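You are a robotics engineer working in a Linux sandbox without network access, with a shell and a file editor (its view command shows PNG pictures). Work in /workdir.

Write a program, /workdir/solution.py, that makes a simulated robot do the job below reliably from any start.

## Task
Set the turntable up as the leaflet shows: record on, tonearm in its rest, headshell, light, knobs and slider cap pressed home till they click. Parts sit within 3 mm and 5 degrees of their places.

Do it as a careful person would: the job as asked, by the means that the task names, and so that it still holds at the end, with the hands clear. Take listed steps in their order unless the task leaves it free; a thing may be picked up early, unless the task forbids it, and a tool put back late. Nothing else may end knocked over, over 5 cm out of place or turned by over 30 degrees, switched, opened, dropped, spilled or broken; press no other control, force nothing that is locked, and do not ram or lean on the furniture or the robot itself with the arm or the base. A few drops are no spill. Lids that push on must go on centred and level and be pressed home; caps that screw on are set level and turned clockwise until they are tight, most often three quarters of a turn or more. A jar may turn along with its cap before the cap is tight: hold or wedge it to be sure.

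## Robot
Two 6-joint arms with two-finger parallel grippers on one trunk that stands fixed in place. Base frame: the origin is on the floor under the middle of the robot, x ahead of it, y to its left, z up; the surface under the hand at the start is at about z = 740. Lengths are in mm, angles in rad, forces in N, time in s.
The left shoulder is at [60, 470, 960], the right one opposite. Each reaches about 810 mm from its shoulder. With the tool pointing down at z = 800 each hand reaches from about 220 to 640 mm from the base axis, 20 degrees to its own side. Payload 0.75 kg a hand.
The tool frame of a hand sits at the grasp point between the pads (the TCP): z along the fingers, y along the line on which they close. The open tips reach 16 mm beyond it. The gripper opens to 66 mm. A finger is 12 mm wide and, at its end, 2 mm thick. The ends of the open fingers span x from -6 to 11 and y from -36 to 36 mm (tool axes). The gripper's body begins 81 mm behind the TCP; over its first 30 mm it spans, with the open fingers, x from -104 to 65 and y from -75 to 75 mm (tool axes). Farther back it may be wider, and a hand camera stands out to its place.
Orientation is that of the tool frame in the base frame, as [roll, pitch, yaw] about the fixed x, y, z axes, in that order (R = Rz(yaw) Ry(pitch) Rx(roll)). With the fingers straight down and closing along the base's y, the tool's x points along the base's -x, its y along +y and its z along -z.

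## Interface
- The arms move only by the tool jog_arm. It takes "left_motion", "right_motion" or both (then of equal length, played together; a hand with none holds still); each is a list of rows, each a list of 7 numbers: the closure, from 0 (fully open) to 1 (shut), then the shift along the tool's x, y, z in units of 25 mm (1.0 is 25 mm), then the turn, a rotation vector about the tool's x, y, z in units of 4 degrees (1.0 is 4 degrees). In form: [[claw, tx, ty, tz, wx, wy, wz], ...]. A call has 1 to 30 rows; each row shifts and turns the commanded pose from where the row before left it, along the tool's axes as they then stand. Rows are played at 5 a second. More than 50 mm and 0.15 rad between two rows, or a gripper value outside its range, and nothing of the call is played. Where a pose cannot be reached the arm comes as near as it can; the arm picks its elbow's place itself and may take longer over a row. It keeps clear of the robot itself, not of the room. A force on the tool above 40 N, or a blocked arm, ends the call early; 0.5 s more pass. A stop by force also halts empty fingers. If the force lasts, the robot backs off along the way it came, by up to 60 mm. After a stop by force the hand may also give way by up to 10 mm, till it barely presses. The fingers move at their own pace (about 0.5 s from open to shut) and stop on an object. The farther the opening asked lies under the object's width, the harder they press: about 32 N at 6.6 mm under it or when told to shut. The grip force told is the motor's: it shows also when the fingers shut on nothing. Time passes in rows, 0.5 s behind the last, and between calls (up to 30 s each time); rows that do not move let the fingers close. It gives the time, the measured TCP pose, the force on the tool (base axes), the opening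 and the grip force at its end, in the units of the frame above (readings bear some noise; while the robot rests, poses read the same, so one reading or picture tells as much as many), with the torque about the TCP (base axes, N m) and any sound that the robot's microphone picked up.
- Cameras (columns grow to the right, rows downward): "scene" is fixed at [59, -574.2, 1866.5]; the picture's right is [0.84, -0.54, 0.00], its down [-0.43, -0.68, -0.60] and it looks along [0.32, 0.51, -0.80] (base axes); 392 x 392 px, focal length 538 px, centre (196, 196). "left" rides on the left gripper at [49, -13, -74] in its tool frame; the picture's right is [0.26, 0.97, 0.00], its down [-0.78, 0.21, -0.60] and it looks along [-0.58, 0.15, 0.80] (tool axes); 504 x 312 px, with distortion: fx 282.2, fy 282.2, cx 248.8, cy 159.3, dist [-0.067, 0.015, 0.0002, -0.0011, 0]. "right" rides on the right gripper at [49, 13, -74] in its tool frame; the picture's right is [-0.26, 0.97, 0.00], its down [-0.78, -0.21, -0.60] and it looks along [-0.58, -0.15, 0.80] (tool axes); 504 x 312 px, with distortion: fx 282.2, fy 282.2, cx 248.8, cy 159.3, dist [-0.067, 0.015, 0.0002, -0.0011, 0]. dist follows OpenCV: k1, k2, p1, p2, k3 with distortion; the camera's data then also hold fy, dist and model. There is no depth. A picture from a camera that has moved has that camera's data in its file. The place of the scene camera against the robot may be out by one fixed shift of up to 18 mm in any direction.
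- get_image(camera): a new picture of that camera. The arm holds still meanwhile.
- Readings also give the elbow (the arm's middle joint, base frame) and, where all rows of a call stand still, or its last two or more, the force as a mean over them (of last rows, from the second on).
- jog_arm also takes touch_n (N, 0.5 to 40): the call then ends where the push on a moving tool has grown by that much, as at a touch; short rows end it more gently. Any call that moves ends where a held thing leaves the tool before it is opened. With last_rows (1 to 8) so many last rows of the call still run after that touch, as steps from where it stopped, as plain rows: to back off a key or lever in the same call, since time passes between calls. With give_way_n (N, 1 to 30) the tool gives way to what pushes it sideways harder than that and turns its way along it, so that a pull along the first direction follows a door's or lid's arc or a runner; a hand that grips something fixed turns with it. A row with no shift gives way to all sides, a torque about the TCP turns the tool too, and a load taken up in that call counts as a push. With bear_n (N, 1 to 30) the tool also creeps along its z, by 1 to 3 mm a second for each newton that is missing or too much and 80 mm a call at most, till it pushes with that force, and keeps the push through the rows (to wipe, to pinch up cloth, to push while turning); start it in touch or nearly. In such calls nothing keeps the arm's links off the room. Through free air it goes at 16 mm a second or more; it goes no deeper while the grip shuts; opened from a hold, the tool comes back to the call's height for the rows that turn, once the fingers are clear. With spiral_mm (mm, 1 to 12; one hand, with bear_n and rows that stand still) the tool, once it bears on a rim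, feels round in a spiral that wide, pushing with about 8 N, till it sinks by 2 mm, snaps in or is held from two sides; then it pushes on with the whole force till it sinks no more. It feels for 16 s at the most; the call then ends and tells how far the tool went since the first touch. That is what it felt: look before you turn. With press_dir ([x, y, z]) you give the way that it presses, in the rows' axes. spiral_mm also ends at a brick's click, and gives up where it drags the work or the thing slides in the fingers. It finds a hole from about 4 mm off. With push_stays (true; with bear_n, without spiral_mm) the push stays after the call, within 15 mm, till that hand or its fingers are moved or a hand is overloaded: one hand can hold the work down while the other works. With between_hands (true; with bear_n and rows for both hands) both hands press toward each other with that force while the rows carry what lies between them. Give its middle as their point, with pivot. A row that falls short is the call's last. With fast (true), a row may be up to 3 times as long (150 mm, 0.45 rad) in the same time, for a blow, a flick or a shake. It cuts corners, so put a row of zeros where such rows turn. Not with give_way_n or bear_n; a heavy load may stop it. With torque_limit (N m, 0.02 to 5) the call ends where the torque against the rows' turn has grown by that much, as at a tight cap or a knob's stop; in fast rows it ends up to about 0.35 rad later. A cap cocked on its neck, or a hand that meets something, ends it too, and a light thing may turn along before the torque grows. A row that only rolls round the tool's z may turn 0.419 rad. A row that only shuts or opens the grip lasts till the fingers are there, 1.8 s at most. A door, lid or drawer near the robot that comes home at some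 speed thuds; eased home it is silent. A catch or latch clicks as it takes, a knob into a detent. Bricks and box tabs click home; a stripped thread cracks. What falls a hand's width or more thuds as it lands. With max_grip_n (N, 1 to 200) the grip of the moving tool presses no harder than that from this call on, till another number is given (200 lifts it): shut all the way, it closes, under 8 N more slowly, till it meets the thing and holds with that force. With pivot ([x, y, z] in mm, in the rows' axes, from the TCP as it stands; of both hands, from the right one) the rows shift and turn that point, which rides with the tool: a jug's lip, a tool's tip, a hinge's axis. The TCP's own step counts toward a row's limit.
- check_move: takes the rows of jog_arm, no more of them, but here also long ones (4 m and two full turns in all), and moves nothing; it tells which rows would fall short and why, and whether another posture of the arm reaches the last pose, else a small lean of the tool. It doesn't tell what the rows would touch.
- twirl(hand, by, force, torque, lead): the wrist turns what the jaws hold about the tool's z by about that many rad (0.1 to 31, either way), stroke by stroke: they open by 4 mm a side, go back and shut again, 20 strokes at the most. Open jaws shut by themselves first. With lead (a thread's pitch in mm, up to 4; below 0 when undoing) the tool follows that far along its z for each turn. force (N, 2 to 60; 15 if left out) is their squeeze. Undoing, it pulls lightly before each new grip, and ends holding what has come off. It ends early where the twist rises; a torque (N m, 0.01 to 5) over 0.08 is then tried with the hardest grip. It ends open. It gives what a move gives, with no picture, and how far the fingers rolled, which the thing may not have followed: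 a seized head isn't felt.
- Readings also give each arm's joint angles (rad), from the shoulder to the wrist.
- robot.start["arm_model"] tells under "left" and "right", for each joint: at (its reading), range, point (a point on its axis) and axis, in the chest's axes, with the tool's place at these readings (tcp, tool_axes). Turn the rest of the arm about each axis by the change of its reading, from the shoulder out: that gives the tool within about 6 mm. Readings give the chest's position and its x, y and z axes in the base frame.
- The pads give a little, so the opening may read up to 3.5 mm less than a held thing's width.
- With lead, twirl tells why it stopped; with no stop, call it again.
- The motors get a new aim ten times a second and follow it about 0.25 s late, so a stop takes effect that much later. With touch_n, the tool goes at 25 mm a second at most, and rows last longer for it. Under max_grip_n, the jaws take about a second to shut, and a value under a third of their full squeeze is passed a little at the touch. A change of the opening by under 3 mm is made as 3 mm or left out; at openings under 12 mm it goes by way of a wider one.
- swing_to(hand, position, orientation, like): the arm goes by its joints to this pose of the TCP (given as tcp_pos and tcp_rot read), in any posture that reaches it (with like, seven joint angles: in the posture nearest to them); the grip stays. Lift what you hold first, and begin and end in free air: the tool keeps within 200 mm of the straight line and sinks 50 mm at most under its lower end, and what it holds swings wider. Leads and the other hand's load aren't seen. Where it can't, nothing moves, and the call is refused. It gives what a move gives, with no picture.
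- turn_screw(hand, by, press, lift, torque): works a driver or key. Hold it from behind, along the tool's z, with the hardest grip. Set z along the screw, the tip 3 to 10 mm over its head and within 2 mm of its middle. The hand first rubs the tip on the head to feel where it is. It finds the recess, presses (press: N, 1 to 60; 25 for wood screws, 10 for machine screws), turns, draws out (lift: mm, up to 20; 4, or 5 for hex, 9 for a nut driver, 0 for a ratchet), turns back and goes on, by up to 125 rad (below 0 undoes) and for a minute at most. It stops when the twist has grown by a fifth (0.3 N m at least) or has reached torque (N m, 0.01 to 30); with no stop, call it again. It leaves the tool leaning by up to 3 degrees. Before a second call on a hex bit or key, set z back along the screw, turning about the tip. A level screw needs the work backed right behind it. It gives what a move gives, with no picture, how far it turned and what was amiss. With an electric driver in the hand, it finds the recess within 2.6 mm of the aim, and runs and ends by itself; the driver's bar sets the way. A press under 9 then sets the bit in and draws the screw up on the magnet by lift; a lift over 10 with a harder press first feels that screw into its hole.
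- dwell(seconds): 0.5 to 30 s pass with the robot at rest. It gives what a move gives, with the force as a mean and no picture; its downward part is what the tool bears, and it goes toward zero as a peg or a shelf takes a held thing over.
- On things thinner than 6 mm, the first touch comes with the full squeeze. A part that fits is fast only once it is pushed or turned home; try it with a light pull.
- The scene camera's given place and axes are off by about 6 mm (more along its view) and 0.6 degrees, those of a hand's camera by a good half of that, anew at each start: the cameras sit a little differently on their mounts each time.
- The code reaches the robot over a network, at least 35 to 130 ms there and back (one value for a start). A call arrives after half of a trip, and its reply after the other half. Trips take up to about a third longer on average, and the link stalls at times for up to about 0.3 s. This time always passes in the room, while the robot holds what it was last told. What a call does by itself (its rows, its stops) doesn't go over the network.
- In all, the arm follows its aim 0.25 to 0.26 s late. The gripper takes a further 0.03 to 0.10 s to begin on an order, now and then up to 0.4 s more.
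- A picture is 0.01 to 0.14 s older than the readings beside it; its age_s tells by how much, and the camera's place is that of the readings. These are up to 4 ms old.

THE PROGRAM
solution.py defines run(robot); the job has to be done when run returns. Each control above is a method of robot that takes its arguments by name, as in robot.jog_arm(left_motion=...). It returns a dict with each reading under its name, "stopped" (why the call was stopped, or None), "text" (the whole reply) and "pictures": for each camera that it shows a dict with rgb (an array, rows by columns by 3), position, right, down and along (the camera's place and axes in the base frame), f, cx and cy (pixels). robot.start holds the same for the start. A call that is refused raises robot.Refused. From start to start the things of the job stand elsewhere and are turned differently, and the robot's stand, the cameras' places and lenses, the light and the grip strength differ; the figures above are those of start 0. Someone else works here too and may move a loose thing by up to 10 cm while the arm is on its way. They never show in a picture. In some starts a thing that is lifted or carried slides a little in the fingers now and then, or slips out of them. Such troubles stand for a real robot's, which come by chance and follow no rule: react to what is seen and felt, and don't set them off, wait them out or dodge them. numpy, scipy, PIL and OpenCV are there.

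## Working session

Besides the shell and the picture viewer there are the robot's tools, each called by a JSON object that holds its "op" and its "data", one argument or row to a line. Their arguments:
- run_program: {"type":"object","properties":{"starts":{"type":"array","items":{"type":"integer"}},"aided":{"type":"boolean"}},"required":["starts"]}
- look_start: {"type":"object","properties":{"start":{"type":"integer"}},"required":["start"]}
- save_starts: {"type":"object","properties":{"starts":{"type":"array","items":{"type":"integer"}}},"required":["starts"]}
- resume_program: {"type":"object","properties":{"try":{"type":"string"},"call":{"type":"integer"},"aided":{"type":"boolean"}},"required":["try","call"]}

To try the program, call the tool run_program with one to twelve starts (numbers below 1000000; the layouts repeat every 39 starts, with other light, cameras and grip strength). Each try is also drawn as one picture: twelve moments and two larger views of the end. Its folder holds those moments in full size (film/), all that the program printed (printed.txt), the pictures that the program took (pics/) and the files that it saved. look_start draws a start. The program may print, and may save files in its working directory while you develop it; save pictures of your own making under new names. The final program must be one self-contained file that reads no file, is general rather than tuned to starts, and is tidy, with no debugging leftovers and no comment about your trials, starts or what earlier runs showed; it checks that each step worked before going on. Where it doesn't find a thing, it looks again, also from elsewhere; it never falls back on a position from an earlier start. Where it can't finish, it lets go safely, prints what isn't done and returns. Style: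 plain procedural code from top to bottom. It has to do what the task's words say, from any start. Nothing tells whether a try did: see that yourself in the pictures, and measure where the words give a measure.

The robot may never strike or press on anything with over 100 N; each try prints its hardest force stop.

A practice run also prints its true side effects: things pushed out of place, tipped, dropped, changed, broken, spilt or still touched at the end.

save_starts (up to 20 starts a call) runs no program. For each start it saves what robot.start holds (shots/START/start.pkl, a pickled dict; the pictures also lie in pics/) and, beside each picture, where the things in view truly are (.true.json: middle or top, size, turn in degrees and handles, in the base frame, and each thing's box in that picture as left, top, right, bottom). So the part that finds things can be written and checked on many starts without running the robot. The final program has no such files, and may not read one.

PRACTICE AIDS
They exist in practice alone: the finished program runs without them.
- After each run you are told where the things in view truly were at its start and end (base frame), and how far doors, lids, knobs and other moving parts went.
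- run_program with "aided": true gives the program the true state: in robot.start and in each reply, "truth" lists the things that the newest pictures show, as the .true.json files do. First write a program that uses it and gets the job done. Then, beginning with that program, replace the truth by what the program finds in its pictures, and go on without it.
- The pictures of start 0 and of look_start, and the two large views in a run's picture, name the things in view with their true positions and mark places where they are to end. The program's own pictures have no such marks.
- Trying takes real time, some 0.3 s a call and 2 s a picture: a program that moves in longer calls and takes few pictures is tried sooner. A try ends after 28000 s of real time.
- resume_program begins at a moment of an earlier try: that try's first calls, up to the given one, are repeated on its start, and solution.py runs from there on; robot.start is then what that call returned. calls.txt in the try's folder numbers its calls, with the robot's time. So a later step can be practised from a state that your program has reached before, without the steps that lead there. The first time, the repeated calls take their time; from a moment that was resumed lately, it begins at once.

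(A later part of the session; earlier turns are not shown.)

View /workdir/v/a.png

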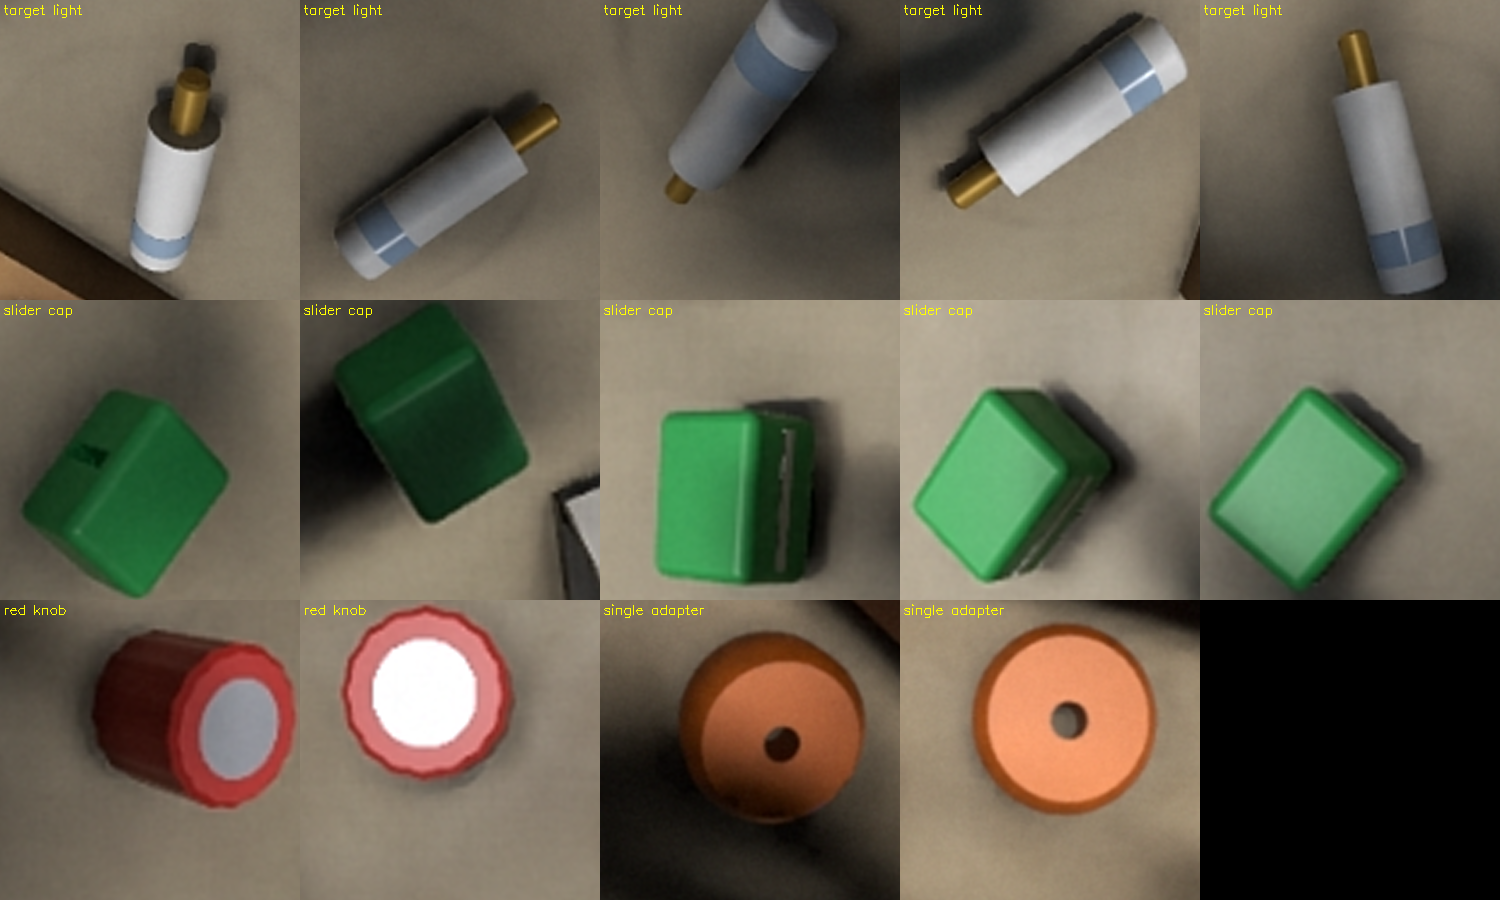

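View /workdir/v/b.png

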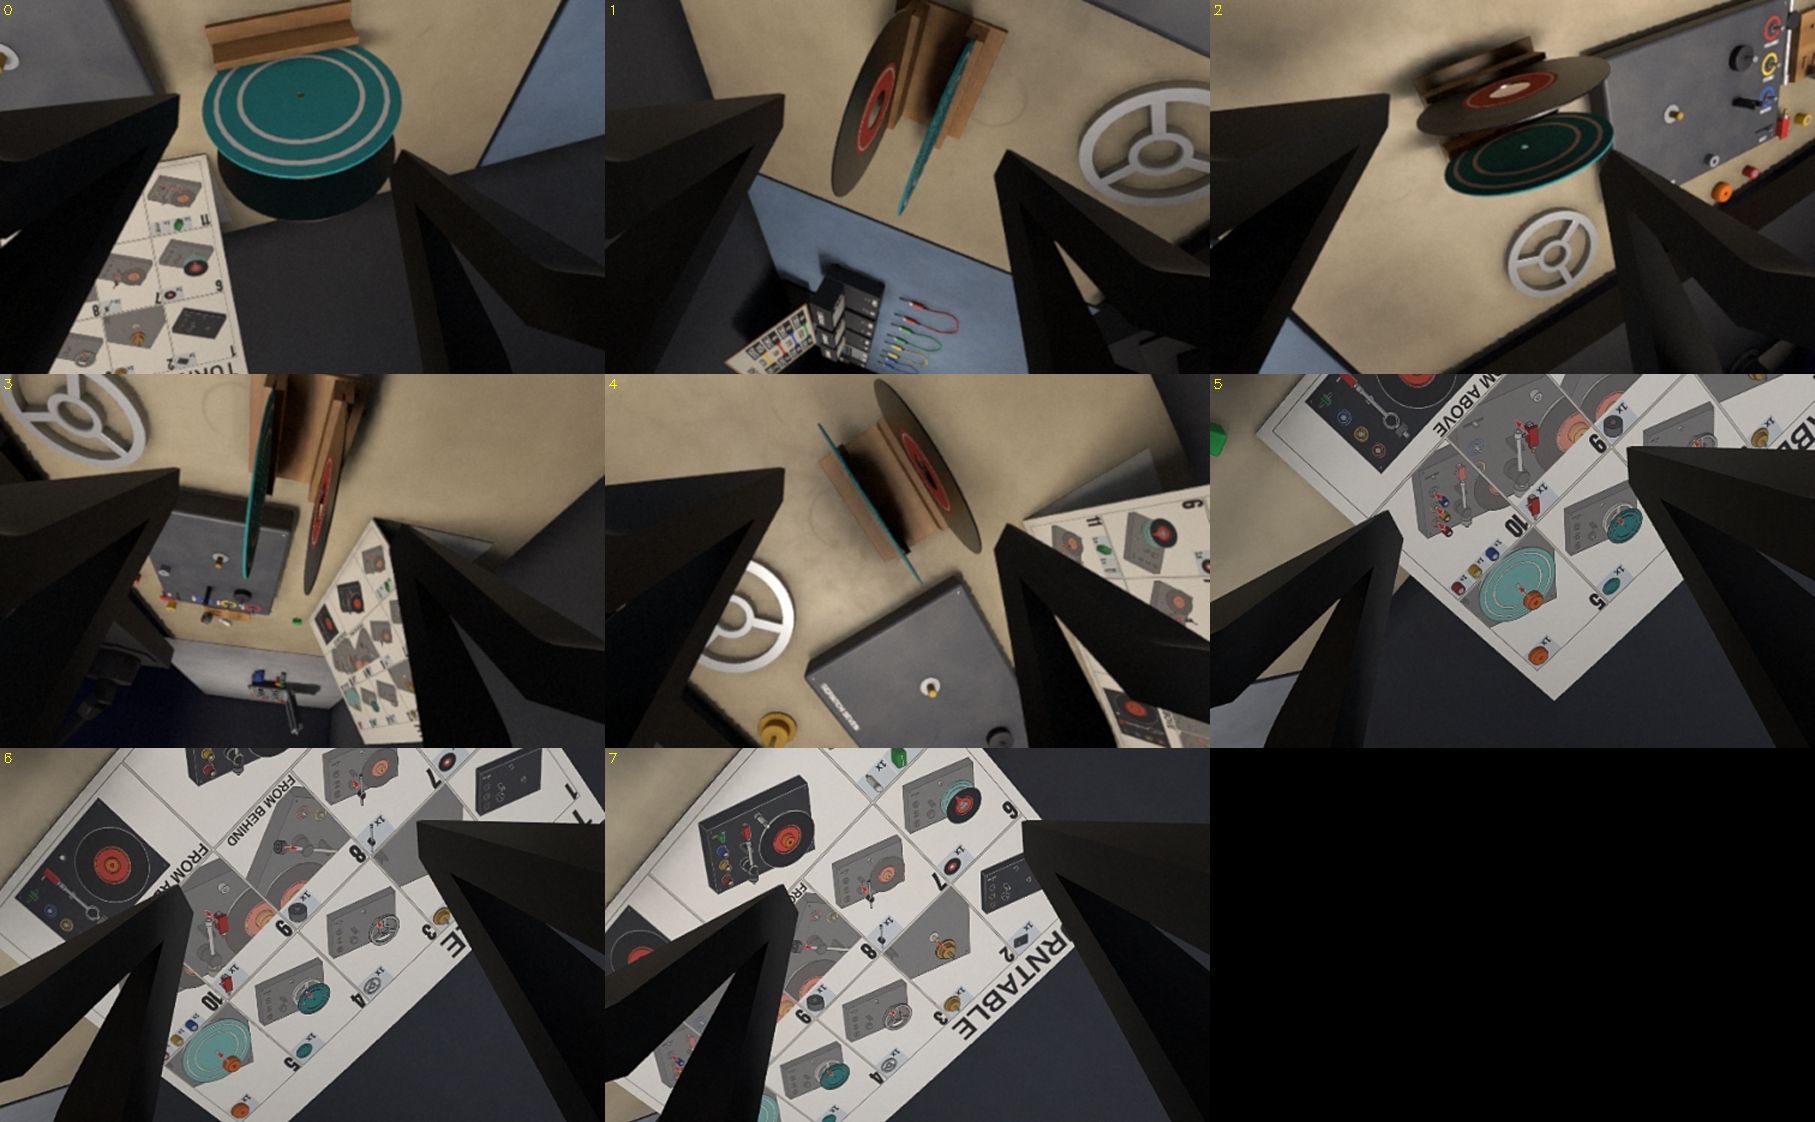

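```bash
cd /workdir; ls; ls src runs; wc -l src/*.py; cat src/00_head.py src/10_geom.py src/20_shapes.py src/25_base.py
```

```text
an1.py
an10.py
an11.py
an12.py
an13.py
an2.py
an3.py
an4.py
an5.py
an6.py
an7.py
an8.py
an9.py
arm0.py
ba.py
basem.py
cal8.pkl
cal9.pkl
cal9_13.pkl
cal9_19.pkl
cal9_23.pkl
d2.py
d3.py
dbg.py
dev.py
e1.py
e2.py
e3.py
explib.py
fing.py
g8.pkl
g8_3.pkl
g8_4.pkl
g8_5.pkl
g8_6.pkl
head.py
kin.py
mk.sh
pics
poses8.pkl
runs
sheet.py
shots
show.py
solution.py
src
start0
summ.py
v
xl.py
runs:
002_start1
004_start2
005_start27
006_start27
007_start27
008_start34
009_start13
009_start19
009_start23
010_start27
011_start34

src:
00_head.py
10_geom.py
20_shapes.py
25_base.py
30_fit.py
40_kin.py
50_move.py
55_travel.py
60_sight.py
   56 src/00_head.py
   82 src/10_geom.py
  111 src/20_shapes.py
   58 src/25_base.py
  164 src/30_fit.py
  129 src/40_kin.py
  136 src/50_move.py
  122 src/55_travel.py
   37 src/60_sight.py
  895 total
"""Sets the turntable up as its leaflet shows, with two arms and their hand cameras."""
from itertools import product
from types import SimpleNamespace

import cv2
import numpy as np
from scipy.spatial import ConvexHull
from scipy.spatial.transform import Rotation

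EYE = np.eye(3)
UP = EYE[2]
TABLE = 740.0

# The arms: waist, shoulder, elbow, forearm, wrist and roll.
SHOULDERS = {"left": np.array([60.0, 470, 960]), "right": np.array([60.0, -470, 960])}
JOINT_SIGNS = {"left": np.array([-1, 1, 1, -1, 1, -1]), "right": np.ones(6)}
JOINT_AXES = np.array([2, 1, 1, 2, 1, 2])
LINKS = [(offset, ((axis + 1) % 3, (axis + 2) % 3)) for axis, offset in
         zip(JOINT_AXES, [(0, 0, 0), (0, 0, 0), (59.55, 0, 300), (0, 0, 300), (0, 0, 0), (0, 0, 0)])]
HAND_LENGTH = 199.8
FULL_OPENING = 66.0
TRUNK_FRONT = 90.0
OTHER = {"left": "right", "right": "left"}
LEAST_BEND = 0.15
MASSES = [(1, 0.8, (10, 0, 210)), (2, 0.32, (0, 0, 110)), (3, 0.41, (0, 0, -45)), (4, 0.115, (0, 0, 42)),
          (5, 0.85, (-17, 0, 112))]
SAG_PER_TORQUE = np.array([0, 2.6, 2.2, 9, 7, 0]) / 1000
FRICTION = np.array([3.5, 12, 7, 2.5, 2, 5.5]) / 1000
ROW_UNITS = np.repeat([25, np.radians(4)], 3)

# How far off the mount, the six links and the camera may be: three shifts and three turns each.
ERROR_SPREADS = np.repeat([[3, 0.005]] + 6 * [[0.7, 0.002]] + [[3, 0.004]], 3, axis=1)
ERROR_SPREADS[range(1, 7), 3 + JOINT_AXES] = [0.02, 0.01, 0.01, 0.045, 0.045, 0.045]

# For each colour, how redness, yellowness and brightness drop at its outer edge, and how much any edge counts.
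COLOURS = ["any", "dark", "light", "steel", "red", "yellow", "blue", "green", "gold", "orange", "teal", "wood"]
TINTS = np.array([[0, 0, 0, 1], [0, 0, -0.6, 0.2], [0, 0, 0.6, 0.2], [-0.3, -1, 0, 0.55], [1, 0, 0, 0.1],
                  [0, 1, 0, 0.1], [-0.3, -1, 0, 0.1], [-1, 0, 0, 0.1], [0.3, 1, 0, 0.15], [1, 0.4, 0, 0.1],
                  [-1, -0.5, 0, 0.1], [1, 0.6, 0, 0.3]], np.float32)
EDGE_NOISE = 1.5

# The turntable's base, in its own frame: x toward the controls, y toward the back.
DECK = 47.0
POST, PIVOT, REST, SOCKET, TAB = (-64, 12), (58, 50), (58, -12), (4, -84), (126, -80)
KNOB_SPOTS = {"red": (126, 72), "yellow": (126, 22), "blue": (126, -28)}

JOB = SimpleNamespace()
ARMS = {}
PLACES = {}
SHAPES = {}


class Setback(Exception):
    """A step that didn't work and may be tried again."""


# ---------------------------------------------------------------- poses

def rot(vector):
    return cv2.Rodrigues(np.asarray(vector, float))[0]


def rx(degrees):
    return rot([np.radians(degrees), 0, 0])


def ry(degrees):
    return rot([0, np.radians(degrees), 0])


def rz(degrees):
    return rot([0, 0, np.radians(degrees)])


def pose(R=EYE, t=(0, 0, 0)):
    T = np.eye(4)
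    T[:3, :3], T[:3, 3] = R, t
    return T


def shift(*t):
    return pose(EYE, np.ravel(t))


def inv(T):
    return pose(T[:3, :3].T, -T[:3, :3].T @ T[:3, 3])


def apply(T, X):
    return np.asarray(X, float) @ T[:3, :3].T + T[:3, 3]


def step_pose(v):
    """The pose of a small step: three shifts and a rotation vector."""
    return pose(rot(v[3:6]), v[:3])


def step_of(T):
    return np.r_[T[:3, 3], Rotation.from_matrix(T[:3, :3]).as_rotvec()]


def moved(T, t):
    """T shifted by t in the outer frame."""
    return shift(t) @ T


def squared_up(R):
    u, _, v = np.linalg.svd(R)
    return u @ v


def unit(v):
    v = np.asarray(v, float)
    return v / (np.linalg.norm(v, axis=-1, keepdims=True) + 1e-12)


def norm(v):
    return np.linalg.norm(v, axis=-1)


def angle_between(A, B):
    return np.degrees(norm(step_of(inv(A) @ B)[3:]))


def heading(v):
    return np.degrees(np.arctan2(v[1], v[0]))


def wrap(degrees):
    return (degrees + 180) % 360 - 180


def carry_matrix(T):
    """Turns a small step in T's own frame into the same step in the outer frame."""
    R, t = T[:3, :3], T[:3, 3]
    return np.block([[R, np.cross(t, R.T).T], [np.zeros((3, 3)), R]])


# ---------------------------------------------------------------- shapes
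# A shape is a list of convex solids and printed lines. Each is cut into short edges that carry
# the normals of the faces beside them, a point on their inner side and the colour found there.

def cut_edges(a, b, na, nb, inner, colour, weight, printed):
    count = np.ceil(norm(b - a) / np.clip(norm(b - a) / 40, 1.5, 6)).astype(int)
    i = np.repeat(np.arange(len(a)), count)
    along = ((np.arange(len(i)) - np.repeat(np.cumsum(count) - count, count) + 0.5) / count[i])[:, None]
    return dict(mid=a[i] + along * (b - a)[i], run=((b - a) / count[:, None])[i], na=na[i], nb=nb[i],
                inner=np.broadcast_to(inner, a.shape)[i], colour=np.full(len(i), COLOURS.index(colour)),
                weight=np.full(len(i), float(weight)), printed=np.full(len(i), printed))


def solid(points, colour, weight=1.0, T=np.eye(4), rounded=False):
    """The hull of points given in frame T. Its bounds are a box there, or a cylinder about z if rounded."""
    low, high = np.min(points, 0), np.max(points, 0)
    bounds = inv(T @ shift((low + high) / 2)), (high - low) / 2, rounded * (high - low)[:2].min() / 2
    points = apply(T, points)
    hull = ConvexHull(points)
    face, corner = np.nonzero(hull.neighbors > np.arange(len(hull.simplices))[:, None])
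    na, nb = hull.equations[face, :3], hull.equations[hull.neighbors[face, corner], :3]
    bent = (na * nb).sum(1) < 0.99999
    a, b = (points[hull.simplices[face, (corner + k) % 3]][bent] for k in (1, 2))
    middle = points.mean(0)
    return dict(edges=cut_edges(a, b, na[bent], nb[bent], middle, colour, weight, False), points=points,
                planes=np.unique(hull.equations.round(5), axis=0), middle=middle,
                radius=norm(points - middle).max(), bounds=bounds, colour=colour)


def circle_points(r, z):
    a = np.linspace(0, 2 * np.pi, int(np.clip(4 * r, 24, 120)), endpoint=False)
    return np.c_[r * np.cos(a), r * np.sin(a), np.full(len(a), float(z))]


def turned(profile, colour, T=np.eye(4), weight=1.0):
    """A solid of revolution about z, from (radius, height) pairs."""
    widest = max(r for r, _ in profile)
    ring = circle_points(widest, 0) / widest
    return solid(np.vstack([ring * r + [0, 0, z] for r, z in profile]), colour, weight, T, rounded=True)


def rod(r, z0, z1, colour, T=np.eye(4), ends=(0, 0), weight=1.0):
    """A cylinder about z, with chamfers of the given sizes at its two ends."""
    profile = {(r - ends[0], z0), (r, z0 + ends[0]), (r, z1 - ends[1]), (r - ends[1], z1)}
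    return turned(sorted(profile), colour, T, weight)


def block(low, high, colour, fillet=0.0, weight=1.0, T=np.eye(4)):
    low, high = np.array(low, float), np.array(high, float)
    signs = np.array(list(product((-1, 1), repeat=3)))
    ball = unit([v for v in product(range(3), repeat=3) if max(v) == 2]) if fillet else np.zeros((1, 3))
    points = (low + high) / 2 + signs[:, None] * ((high - low) / 2 - fillet + fillet * ball)
    return solid(points.reshape(-1, 3), colour, weight, T)


def printed_lines(a, b, inner, facing, colour, weight=1.0):
    a, b = np.array(a, float), np.array(b, float)
    facing = np.broadcast_to(np.array(facing, float), a.shape)
    return dict(edges=cut_edges(a, b, facing, facing, inner, colour, weight, True))


def printed_circle(r, z, colour, T=np.eye(4), hole=False, facing=1, weight=1.0):
    """A circle on a face across z; the colour lies inside it, or outside if it is a hole."""
    ring = circle_points(r, z)
    inner = apply(T, ring * [1.5, 1.5, 1] if hole else ring * [0.5, 0.5, 1])
    return printed_lines(apply(T, ring), apply(T, np.roll(ring, 1, 0)), inner, facing * T[:3, 2], colour, weight)


def shape(pieces):
    edges = {key: np.concatenate([p["edges"][key] for p in pieces]) for key in pieces[0]["edges"]}
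    edges["piece"] = np.concatenate([np.full(len(p["edges"]["mid"]), i) for i, p in enumerate(pieces)])
    solids = [p for p in pieces if "planes" in p]
    points = np.vstack([s["points"] for s in solids] or [edges["mid"]])
    middle = (points.min(0) + points.max(0)) / 2
    return dict(edges=edges, solids=solids, points=points, middle=middle, radius=norm(points - middle).max())


def only_edges(piece, wanted):
    """The piece, of which only the edges at the wanted places are looked for."""
    piece["edges"]["weight"] *= wanted(*piece["edges"]["mid"].T)
    return piece


def distance_to(s, X):
    """The signed distance of points from the bounds of a solid."""
    T, half, corner = s["bounds"]
    d = np.abs(apply(T, X)) - half
    flat = d[:, :2] + corner
    across = norm(np.maximum(flat, 0)) + np.minimum(flat.max(1), 0) - corner
    return np.hypot(np.maximum(across, 0), np.maximum(d[:, 2], 0)) + np.minimum(np.maximum(across, d[:, 2]), 0)


def hidden(X, eye, solids, margin):
    """Which points are cut off from the eye by the solids, grown by the margin."""
    out = np.zeros(len(X), bool)
    ray = X - eye
    square = (ray * ray).sum(1)
    for s in solids:
        to = s["middle"] - eye
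        near = norm(np.clip(ray @ to / square, 0, 1)[:, None] * ray - to) < s["radius"] + 2 * max(margin, 0)
        near = np.flatnonzero(near & ~out)
        if len(near):
            slope = ray[near] @ s["planes"][:, :3].T
            height = s["planes"][:, :3] @ eye + s["planes"][:, 3] - margin
            t = -height / np.where(np.abs(slope) < 1e-9, 1e-9, slope)
            enter = np.where(slope <= -1e-9, t, 0).max(1)
            leave = np.where(slope > -1e-9, t, 1).min(1)
            out[near] = np.maximum(enter, 0) < np.minimum(leave, 1)
    return out


# ---------------------------------------------------------------- the hand and the turntable's base

def finger_shape(width):
    """The two fingers in the tool's frame. Only the edges that stand against the background are looked for."""
    pieces = []
    for side in (-1, 1):
        def across(points):
            return (np.array(points) + [0, width / 2, 0]) * [1, side, 1]

        def on_outline(x, y, z):
            return (z > 15.9) | (z > -30) & ((x > 0) == (side * y - width / 2 > 0.85 + 0.27 * (16 - z)))

        corners = [*product((-2.1, 7.9), (0, 1.7), [16]), *product((-24, 20), (6.1, 28.7), [-45])]
        pieces.append(only_edges(solid(across(corners), "dark"), on_outline))
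        ring = circle_points(10, 0)[:, [0, 2, 1]]
        boss = [ring + (x, y, z) for x, z in ((17, -50), (19, -66)) for y in (5, 28)]
        pieces.append(solid(across(np.vstack(boss + [[(-24, 6, -45), (-24, 29, -45)]])), "dark", 0))
    return shape(pieces)


def hand_spheres(hand, width):
    """Spheres (x, y, z, radius) that cover the hand, with a margin that grows away from the fingertips."""
    spheres = []
    for z, side in product((16, 12, 8, 3, -3, -10, -18, -27, -36, -45), (-1, 1)):
        back = (16 - z) / 61
        for x, y in product((-2.1 - 20 * back, 2.9 - 5 * back, 7.9 + 10 * back), (8 * back, 1.7 + 25 * back)):
            spheres.append((x, side * (width / 2 + y), z, 0.3 + 4 * back))
    spheres += [(x, side * (width / 2 + 17), z, 17) for x, z, side in product((-12, 14), (-56, -74), (-1, 1))]
    spheres += [(x, y, -97, 21) for x, y in product((-8, 8), range(-60, 61, 20))]
    spheres += [(x, y, -112, 29) for x, y in product((-45, -66, -87), (-6, 6))]
    spheres += [(*ARMS[hand].camera[:2, 3], -90, 22), (28, 0, -102, 22)]
    spheres += [(0, 0, z, 38) for z in (-130, -165, -200)]
    return np.array(spheres, float)


def base_shape():
    body = block((-160, -110, 0), (160, 110, DECK), "dark", fillet=6.3, weight=0.5)
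    pieces = [only_edges(body, lambda x, y, z: z > 12)]
    for colour, spot in KNOB_SPOTS.items():
        T = shift(*spot, DECK)
        pieces += [printed_circle(15.5, 0, colour, T), printed_circle(11.9, 0, colour, T, hole=True),
                   rod(2.95, 2, 14.5, "any", T, (0, 0.6), 0.5)]
    T = shift(*PIVOT, DECK)
    pieces += [rod(17, 0, 11.8, "dark", T, (0, 0.7), 0.5), rod(3.95, 11.8, 26.7, "any", T, (0, 0.8), 0.5)]
    T = shift(*SOCKET, DECK)
    pieces += [rod(8.95, 0, 12.2, "any", T, (0, 0.5)), printed_circle(3.3, 12.2, "light", T, hole=True, weight=0.5)]
    T = shift(*POST, DECK)
    pieces += [printed_circle(12, 1.9, "light", T), rod(4.9, 1.9, 17.8, "gold", T, (0, 0.8))]
    T = shift(*REST, DECK)
    pieces += [block((-7.8, -3.9, 0), (7.8, 3.9, 26.6), "dark", weight=0.5, T=T)]
    pieces += [block((x, -3.9, 26.6), (x + 3.2, 3.9, 33.6), "dark", weight=0.5, T=T) for x in (-7.8, 4.6)]
    T = shift(*TAB, DECK)
    slot = apply(T, [(20, 2, 0), (-20, 2, 0), (-20, -2, 0), (20, -2, 0)])
    pieces += [block((-3.9, -0.95, 0), (3.9, 0.95, 11.7), "any", weight=0.5, T=T),
               printed_lines(slot, np.roll(slot, 1, 0), slot.mean(0), UP, "dark", 0.5)]
    return shape(pieces)
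```

```bash
cd /workdir; cat src/30_fit.py src/40_kin.py
```

```text
# ---------------------------------------------------------------- fitting shapes to pictures

def project(view, X):
    z = np.maximum(X[..., 2], 1e-3)
    x, y = X[..., 0] / z, X[..., 1] / z
    k1, k2, p1, p2, _ = view["dist"]
    r2 = np.minimum(x * x + y * y, 4)
    s = 1 + r2 * (k1 + r2 * k2)
    return np.stack([view["f"] * (x * s + 2 * p1 * x * y + p2 * (r2 + 2 * x * x)) + view["cx"],
                     view["fy"] * (y * s + p1 * (r2 + 2 * y * y) + 2 * p2 * x * y) + view["cy"]], -1)


def rays(view, pixels):
    K = np.array([[view["f"], 0, view["cx"]], [0, view["fy"], view["cy"]], [0, 0, 1]])
    xy = cv2.undistortPoints(np.asarray(pixels, float).reshape(-1, 1, 2), K, view["dist"]).reshape(-1, 2)
    return np.c_[xy, np.ones(len(xy))]


def in_picture(view, pixels, border=2):
    h, w = view["rgb"].shape[:2]
    return ((pixels >= border) & (pixels <= [w - 1 - border, h - 1 - border])).all(-1)


def pick_pixels(image, pixels, way=cv2.INTER_LINEAR):
    maps = pixels.astype(np.float32).reshape(-1, pixels.shape[-2], 2)
    out = cv2.remap(image, maps, None, way, borderMode=cv2.BORDER_REPLICATE)
    return out.reshape(pixels.shape[:-1] + image.shape[2:])


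def outline(view, form, T, blockers=(), most=700):
    """Samples of the visible outline of a shape whose pose in the camera's frame is T."""
    e = form["edges"]
    eye = inv(T)[:3, 3]
    sight = eye - e["mid"]
    a, b = (e["na"] * sight).sum(1), (e["nb"] * sight).sum(1)
    i = np.flatnonzero(np.where(e["printed"], a > 0.12 * norm(sight), a * b < 0) & (e["weight"] > 0))
    Y = apply(T, e["mid"][i])
    at = project(view, Y)
    keep = (Y[:, 2] > 15) & in_picture(view, at, 3)
    i, Y, at = i[keep], Y[keep], at[keep]
    run = project(view, Y + e["run"][i] @ T[:3, :3].T) - at
    length = norm(run)
    gap = max(2.0, length.sum() / most)
    keep = np.diff(np.floor(np.cumsum(length) / gap), prepend=0) > 0
    keep[keep] = ~hidden(e["mid"][i[keep]], eye, form["solids"], -0.25)
    for other, T_other, margin in blockers:
        back = inv(T_other)
        keep[keep] = ~hidden(apply(back, Y[keep]), back[:3, 3], other["solids"], margin)
    i, Y, at, run = i[keep], Y[keep], at[keep], run[keep]
    normal = unit(run[:, ::-1] * [1, -1])
    inward = project(view, Y + 0.2 * unit(e["inner"][i] - e["mid"][i]) @ T[:3, :3].T) - at
    normal *= np.where((inward * normal).sum(1) > 0, -1, 1)[:, None]
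    return dict(X=e["mid"][i], at=at, normal=normal, colour=e["colour"][i], piece=e["piece"][i],
                weight=e["weight"][i])


def tint(rgb):
    """Redness, yellowness and the logarithm of brightness."""
    r, g, b = np.moveaxis(np.maximum(rgb, 0), -1, 0)
    level = (r + g + b) / 3 + 25
    return np.stack([(r - g) / level, ((r + g) / 2 - b) / level, np.log(level - 15)], -1)


def edge_score(change, level, tint_change, colour):
    """How much a change of colour, from inside to outside, looks like the edge of that colour."""
    size = norm(change)
    hint = TINTS[colour]
    gate = np.clip(hint[..., 3] - 6 * (tint_change * hint[..., :3]).sum(-1), 0.03, 1)
    return gate * size / (size + 0.2 * level + 10)


def edge_candidates(view, line, reach):
    """Offsets and scores of the edges that lie across each sample of an outline."""
    s = np.arange(-reach - 1.5, reach + 1.51, 0.5)
    along = line["normal"][:, None, ::-1] * [1, -1]
    at = line["at"][:, None] + s[:, None] * line["normal"][:, None]
    profile = sum(pick_pixels(view["image"], at + k * along, cv2.INTER_CUBIC) for k in (-1, 0, 1)) / 3
    change = (profile[:, 3:-1] + profile[:, 4:] - profile[:, 1:-3] - profile[:, :-4]) * 0.6
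    tints = tint(profile)
    score = edge_score(change, norm(profile[:, 2:-2]), tints[:, 4:] - tints[:, :-4], line["colour"][:, None])
    size = norm(change)
    before, here, after = size[:, :-2], size[:, 1:-1], size[:, 2:]
    peak = (here >= before) & (here > after)
    offset = s[3:-3] + 0.25 * (before - after) / np.minimum(before - 2 * here + after, -1e-6) * peak
    return offset, score[:, 1:-1] * peak


def pixel_motion(view, T, X):
    """How the pictures of points move with a small step of their shape."""
    at = project(view, apply(T, X))
    ways = [np.broadcast_to(a, X.shape) for a in EYE] + [np.cross(a, X) for a in EYE]
    return np.stack([(project(view, apply(T, X + 1e-3 * way)) - at) * 1e3 for way in ways], -1)


def search(view, form, T, spread, blockers=(), tries=2500, keep=1):
    """The best poses near T, drawn at random with the given spread and narrowed down."""
    line = outline(view, form, T, blockers, most=160)
    if len(line["X"]) < 12:
        return [T]
    if "slopes" not in view:
        soft = cv2.GaussianBlur(view["image"], (0, 0), 1.1)
        both = np.dstack([soft, tint(soft)])
        view["slopes"] = 3 * np.gradient(both, axis=1), 3 * np.gradient(both, axis=0), norm(soft)
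    dx, dy, level = view["slopes"]
    motion = pixel_motion(view, T, line["X"]) @ spread
    nx, ny = line["normal"].T[:, None, :, None].astype(np.float32)

    def rate(z):
        at = np.rint(line["at"] + np.einsum("nij,kj->kni", motion, z)).astype(int)
        seen = in_picture(view, at)
        u, v = np.moveaxis(at * seen[..., None], -1, 0)
        change = dx[v, u] * nx + dy[v, u] * ny
        score = edge_score(change[..., :3], level[v, u], change[..., 3:], line["colour"])
        return np.where(seen, score, 0.1) @ line["weight"] / line["weight"].sum() - 0.004 * (z * z).sum(1)

    rng = np.random.default_rng(0)
    z = rng.normal(size=(tries, spread.shape[1]))
    score = np.concatenate([rate(part) for part in np.array_split(z, tries // 400 + 1)])
    best = np.argsort(-score)[:12]
    z, score = z[best], score[best]
    for size in (0.4, 0.25, 0.15, 0.1, 0.05):
        trial = z[:, None] + size * rng.normal(size=(len(z), 30, z.shape[1]))
        trial[:, 0] = z
        rating = rate(trial.reshape(-1, z.shape[1])).reshape(len(z), -1)
        z, score = trial[np.arange(len(z)), rating.argmax(1)], rating.max(1)
    found = []
    for k in np.argsort(-score):
        if all(norm(motion @ (z[k] - other)).mean() > 3 for other in found):
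            found.append(z[k])
    return [T @ step_pose(spread @ x) for x in found[:keep]]


def refine(view, form, T, prior, spread, blockers=(), widths=(2.5, 1.2, 0.7)):
    """Draws the shape's outline onto the picture's edges. Steps from the prior pose are spread @ z."""
    z = np.linalg.lstsq(spread, step_of(inv(prior) @ T), rcond=None)[0]
    result = dict(T=T, support=0.0, count=0, evidence=0.0, information=np.zeros((6, 6)))
    for width in widths:
        T = prior @ step_pose(spread @ z)
        line = outline(view, form, T, blockers)
        if len(line["X"]) < 10:
            return dict(result, support=0.0, evidence=0.0)
        offset, score = edge_candidates(view, line, np.ceil(2.5 * width))
        J = np.einsum("ni,nij->nj", line["normal"], pixel_motion(view, T, line["X"]))
        A, z0, rows = J @ spread, z, np.arange(len(J))
        for w in (width, width, 0.8 * width, 0.7 * width, 0.7 * width):
            miss = offset - (A @ (z - z0))[:, None]
            likely = score ** 2 * np.exp(-0.5 * (miss / w) ** 2)
            best = likely.argmax(1)
            weight = line["weight"] * likely[rows, best] / (likely[rows, best] + 0.06) / (EDGE_NOISE * max(w, 0.6)) ** 2
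            z = z + np.linalg.solve((A.T * weight) @ A + np.eye(len(z)), (A.T * weight) @ miss[rows, best] - z)
        hit = (score * (np.abs(offset - (A @ (z - z0))[:, None]) < 1.0)).max(1)
        good = np.clip((hit - 0.1) / 0.2, 0, 1)
        result = dict(T=prior @ step_pose(spread @ z), support=good @ line["weight"] / line["weight"].sum(),
                      count=len(J), evidence=(good - 0.4) @ line["weight"], information=(J.T * weight) @ J,
                      line=line, good=good, miss=miss[rows, best], surprise=norm(z))
    return result


def fit(view, form, T, spread, blockers=(), tries=2500, keep=2):
    """The pose of a shape in the camera's frame, from a guess T that is known to within the spread."""
    starts = search(view, form, T, spread, blockers, tries, keep)
    return max((refine(view, form, start, T, spread, blockers) for start in starts), key=lambda r: r["evidence"])


# ---------------------------------------------------------------- the arms' geometry

def link_frames(hand, q, true=True):
    """The frames of the six links and of the tool: as they truly stand, or as the motors read."""
    q = np.asarray(q, float) * JOINT_SIGNS[hand]
    errors = ARMS[hand].error_poses if true else [np.eye(4)] * 7
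    T, frames = shift(SHOULDERS[hand]) @ errors[0], []
    for j, (offset, (a, b)) in enumerate(LINKS):
        joint = np.tile(shift(offset), q.shape[:-1] + (1, 1))
        joint[..., a, a] = joint[..., b, b] = np.cos(q[..., j])
        joint[..., b, a], joint[..., a, b] = np.sin(q[..., j]), -np.sin(q[..., j])
        T = T @ joint @ errors[j + 1]
        frames.append(T)
    return np.stack(frames + [T @ shift(0, 0, HAND_LENGTH)], -3)


def tool_pose(hand, q=None, true=True):
    return link_frames(hand, ARMS[hand].q if q is None else q, true)[..., 6, :, :]


def joint_axes(hand, frames):
    axes = np.stack([frames[..., j, :3, axis] for j, axis in enumerate(JOINT_AXES)], -2)
    return axes * JOINT_SIGNS[hand][:, None]


def jacobian(hand, q, point=(0, 0, 0)):
    """How a point of the tool moves and turns with each joint, in the robot's axes."""
    frames = link_frames(hand, q)
    axes = joint_axes(hand, frames)
    lever = (frames[..., 6:, :3, :] @ np.r_[point, 1]) - frames[..., :6, :3, 3]
    return np.swapaxes(np.concatenate([np.cross(axes, lever), axes], -1), -1, -2)


def gap_between(A, B, point=(0, 0, 0)):
    """The shift of a point and the turn that lead from pose A to pose B, in the outer axes."""
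    return np.r_[apply(B, point) - apply(A, point), step_of(B @ inv(A))[3:]]


def rough_joints(hand, T, wrist_side):
    """Joint readings for tool poses, good to a few mm, with the wrist bent to one side; NaN out of reach."""
    arm = ARMS[hand]
    T = inv(shift(SHOULDERS[hand]) @ arm.error_poses[0]) @ T
    x, y, z = np.moveaxis(T[..., :3, 3] - HAND_LENGTH * T[..., :3, 2], -1, 0)
    upper, fore = norm(LINKS[2][0]), norm(LINKS[3][0])
    crook = np.arctan2(LINKS[2][0][0], LINKS[2][0][2])
    cosine = (x * x + y * y + z * z - upper ** 2 - fore ** 2) / (2 * upper * fore)
    bend = np.where(np.abs(cosine) < np.cos(LEAST_BEND), np.arccos(np.clip(cosine, -1, 1)), np.nan)
    waist = np.arctan2(y, x)
    lean = np.arctan2(np.hypot(x, y), z) - np.arctan2(fore * np.sin(bend), upper + fore * np.cos(bend))
    c, s = np.cos(lean + bend), np.sin(lean + bend)
    forearm_axes = np.array([[np.cos(waist) * c, np.sin(waist) * c, -s], [-np.sin(waist), np.cos(waist), 0 * s],
                             [np.cos(waist) * s, np.sin(waist) * s, c]])
    M = np.einsum("ij...,...jk->ik...", forearm_axes, T[..., :3, :3])
    q = np.stack([waist, lean - crook, bend + crook, np.arctan2(wrist_side * M[1, 2], wrist_side * M[0, 2]),
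                  wrist_side * np.arccos(np.clip(M[2, 2], -1, 1)),
                  np.arctan2(wrist_side * M[2, 1], -wrist_side * M[2, 0])], -1)
    return (q - arm.errors[range(1, 7), 3 + JOINT_AXES]) * JOINT_SIGNS[hand]


def exact_joints(hand, T, q):
    """The joint readings near q at which the tool stands at T."""
    scale = np.repeat([1, 200], 3)
    for _ in range(4):
        J = jacobian(hand, q) * scale[:, None]
        step = np.linalg.solve(J.T @ J + np.eye(6), J.T @ (gap_between(tool_pose(hand, q), T) * scale))
        q = q + step * min(1, 0.3 / (np.abs(step).max() + 1e-9))
    return q


def joint_room(hand, q):
    """How far the joints are from their limits and the wrist from standing straight."""
    low, high = ARMS[hand].limits.T
    room = np.minimum(np.minimum(q - low, high - q).min(-1), np.abs(q[..., 4]) - 0.15)
    return np.nan_to_num(room, nan=-1)


def sag(hand, q):
    """How far the joints give under the arm's own weight."""
    frames = link_frames(hand, q)
    axes, torque = joint_axes(hand, frames), 0
    for link, mass, middle in MASSES:
        lever = frames[..., link, None, :3, :] @ np.r_[middle, 1] - frames[..., :6, :3, 3]
        torque = torque - 9.81e-3 * mass * np.cross(axes, lever)[..., 2] * (np.arange(6) <= link)
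    return torque * SAG_PER_TORQUE


def camera_pose(hand):
    """Where the camera truly sits in the tool's frame."""
    return ARMS[hand].camera @ ARMS[hand].error_poses[7]


def sighting_slopes(hand, q, stand):
    """How the seen pose of a stand of the base (or of the fingers, for None) changes with the unknowns."""
    frames = link_frames(hand, q)
    eye = frames[6] @ camera_pose(hand)
    thing = frames[6] if stand is None else JOB.stands[stand]
    arm_slopes = np.zeros((6, 2, 8, 6))
    for k, frame in enumerate([shift(SHOULDERS[hand]), *frames[:6], eye]):
        if stand is not None or k == 7:
            arm_slopes[:, list(ARMS).index(hand), k] = -carry_matrix(inv(thing) @ frame)
    stand_slopes = np.zeros((6, len(JOB.stands), 3))
    if stand is not None:
        stand_slopes[:, stand] = np.eye(6)[:, [0, 1, 5]]
    noise = carry_matrix(inv(thing) @ frames[6]) * np.repeat([0.15, 0.0005], 3)
    return inv(eye) @ thing, np.c_[arm_slopes.reshape(6, -1), stand_slopes.reshape(6, -1)], noise @ noise.T


def calibrate():
    """Fits the errors of the arms' mounts, links and cameras to all sightings of the fingers and of the base."""
    weights = 1 / np.r_[np.tile(ERROR_SPREADS.ravel(), 2), np.tile([30, 30, 0.15], len(JOB.stands))] ** 2
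    for turn in range(4):
        errors = np.ravel([arm.errors for arm in ARMS.values()])
        H, pull = np.diag(weights), -weights * np.r_[errors, np.zeros(3 * len(JOB.stands))]
        for s in JOB.sightings:
            expected, A, noise = sighting_slopes(s["hand"], s["q"], s["stand"])
            miss = step_of(inv(s["T"]) @ expected)
            W = np.linalg.inv(np.linalg.inv(s["information"] + 1e-6 * np.eye(6)) + noise)
            s["misfit"] = miss @ W @ miss
            W = W / (1 + s["misfit"] / 30) if turn > 1 else W
            H, pull = H + A.T @ W @ A, pull - A.T @ W @ miss
        step = np.linalg.solve(H, pull)
        for arm, change in zip(ARMS.values(), step[:len(errors)].reshape(2, 8, 6)):
            arm.errors = arm.errors + change
            arm.error_poses = [step_pose(e) for e in arm.errors]
        JOB.stands = [T @ step_pose([dx, dy, 0, 0, 0, yaw])
                      for T, (dx, dy, yaw) in zip(JOB.stands, step[len(errors):].reshape(-1, 3))]
    JOB.doubt = np.linalg.inv(H)
```

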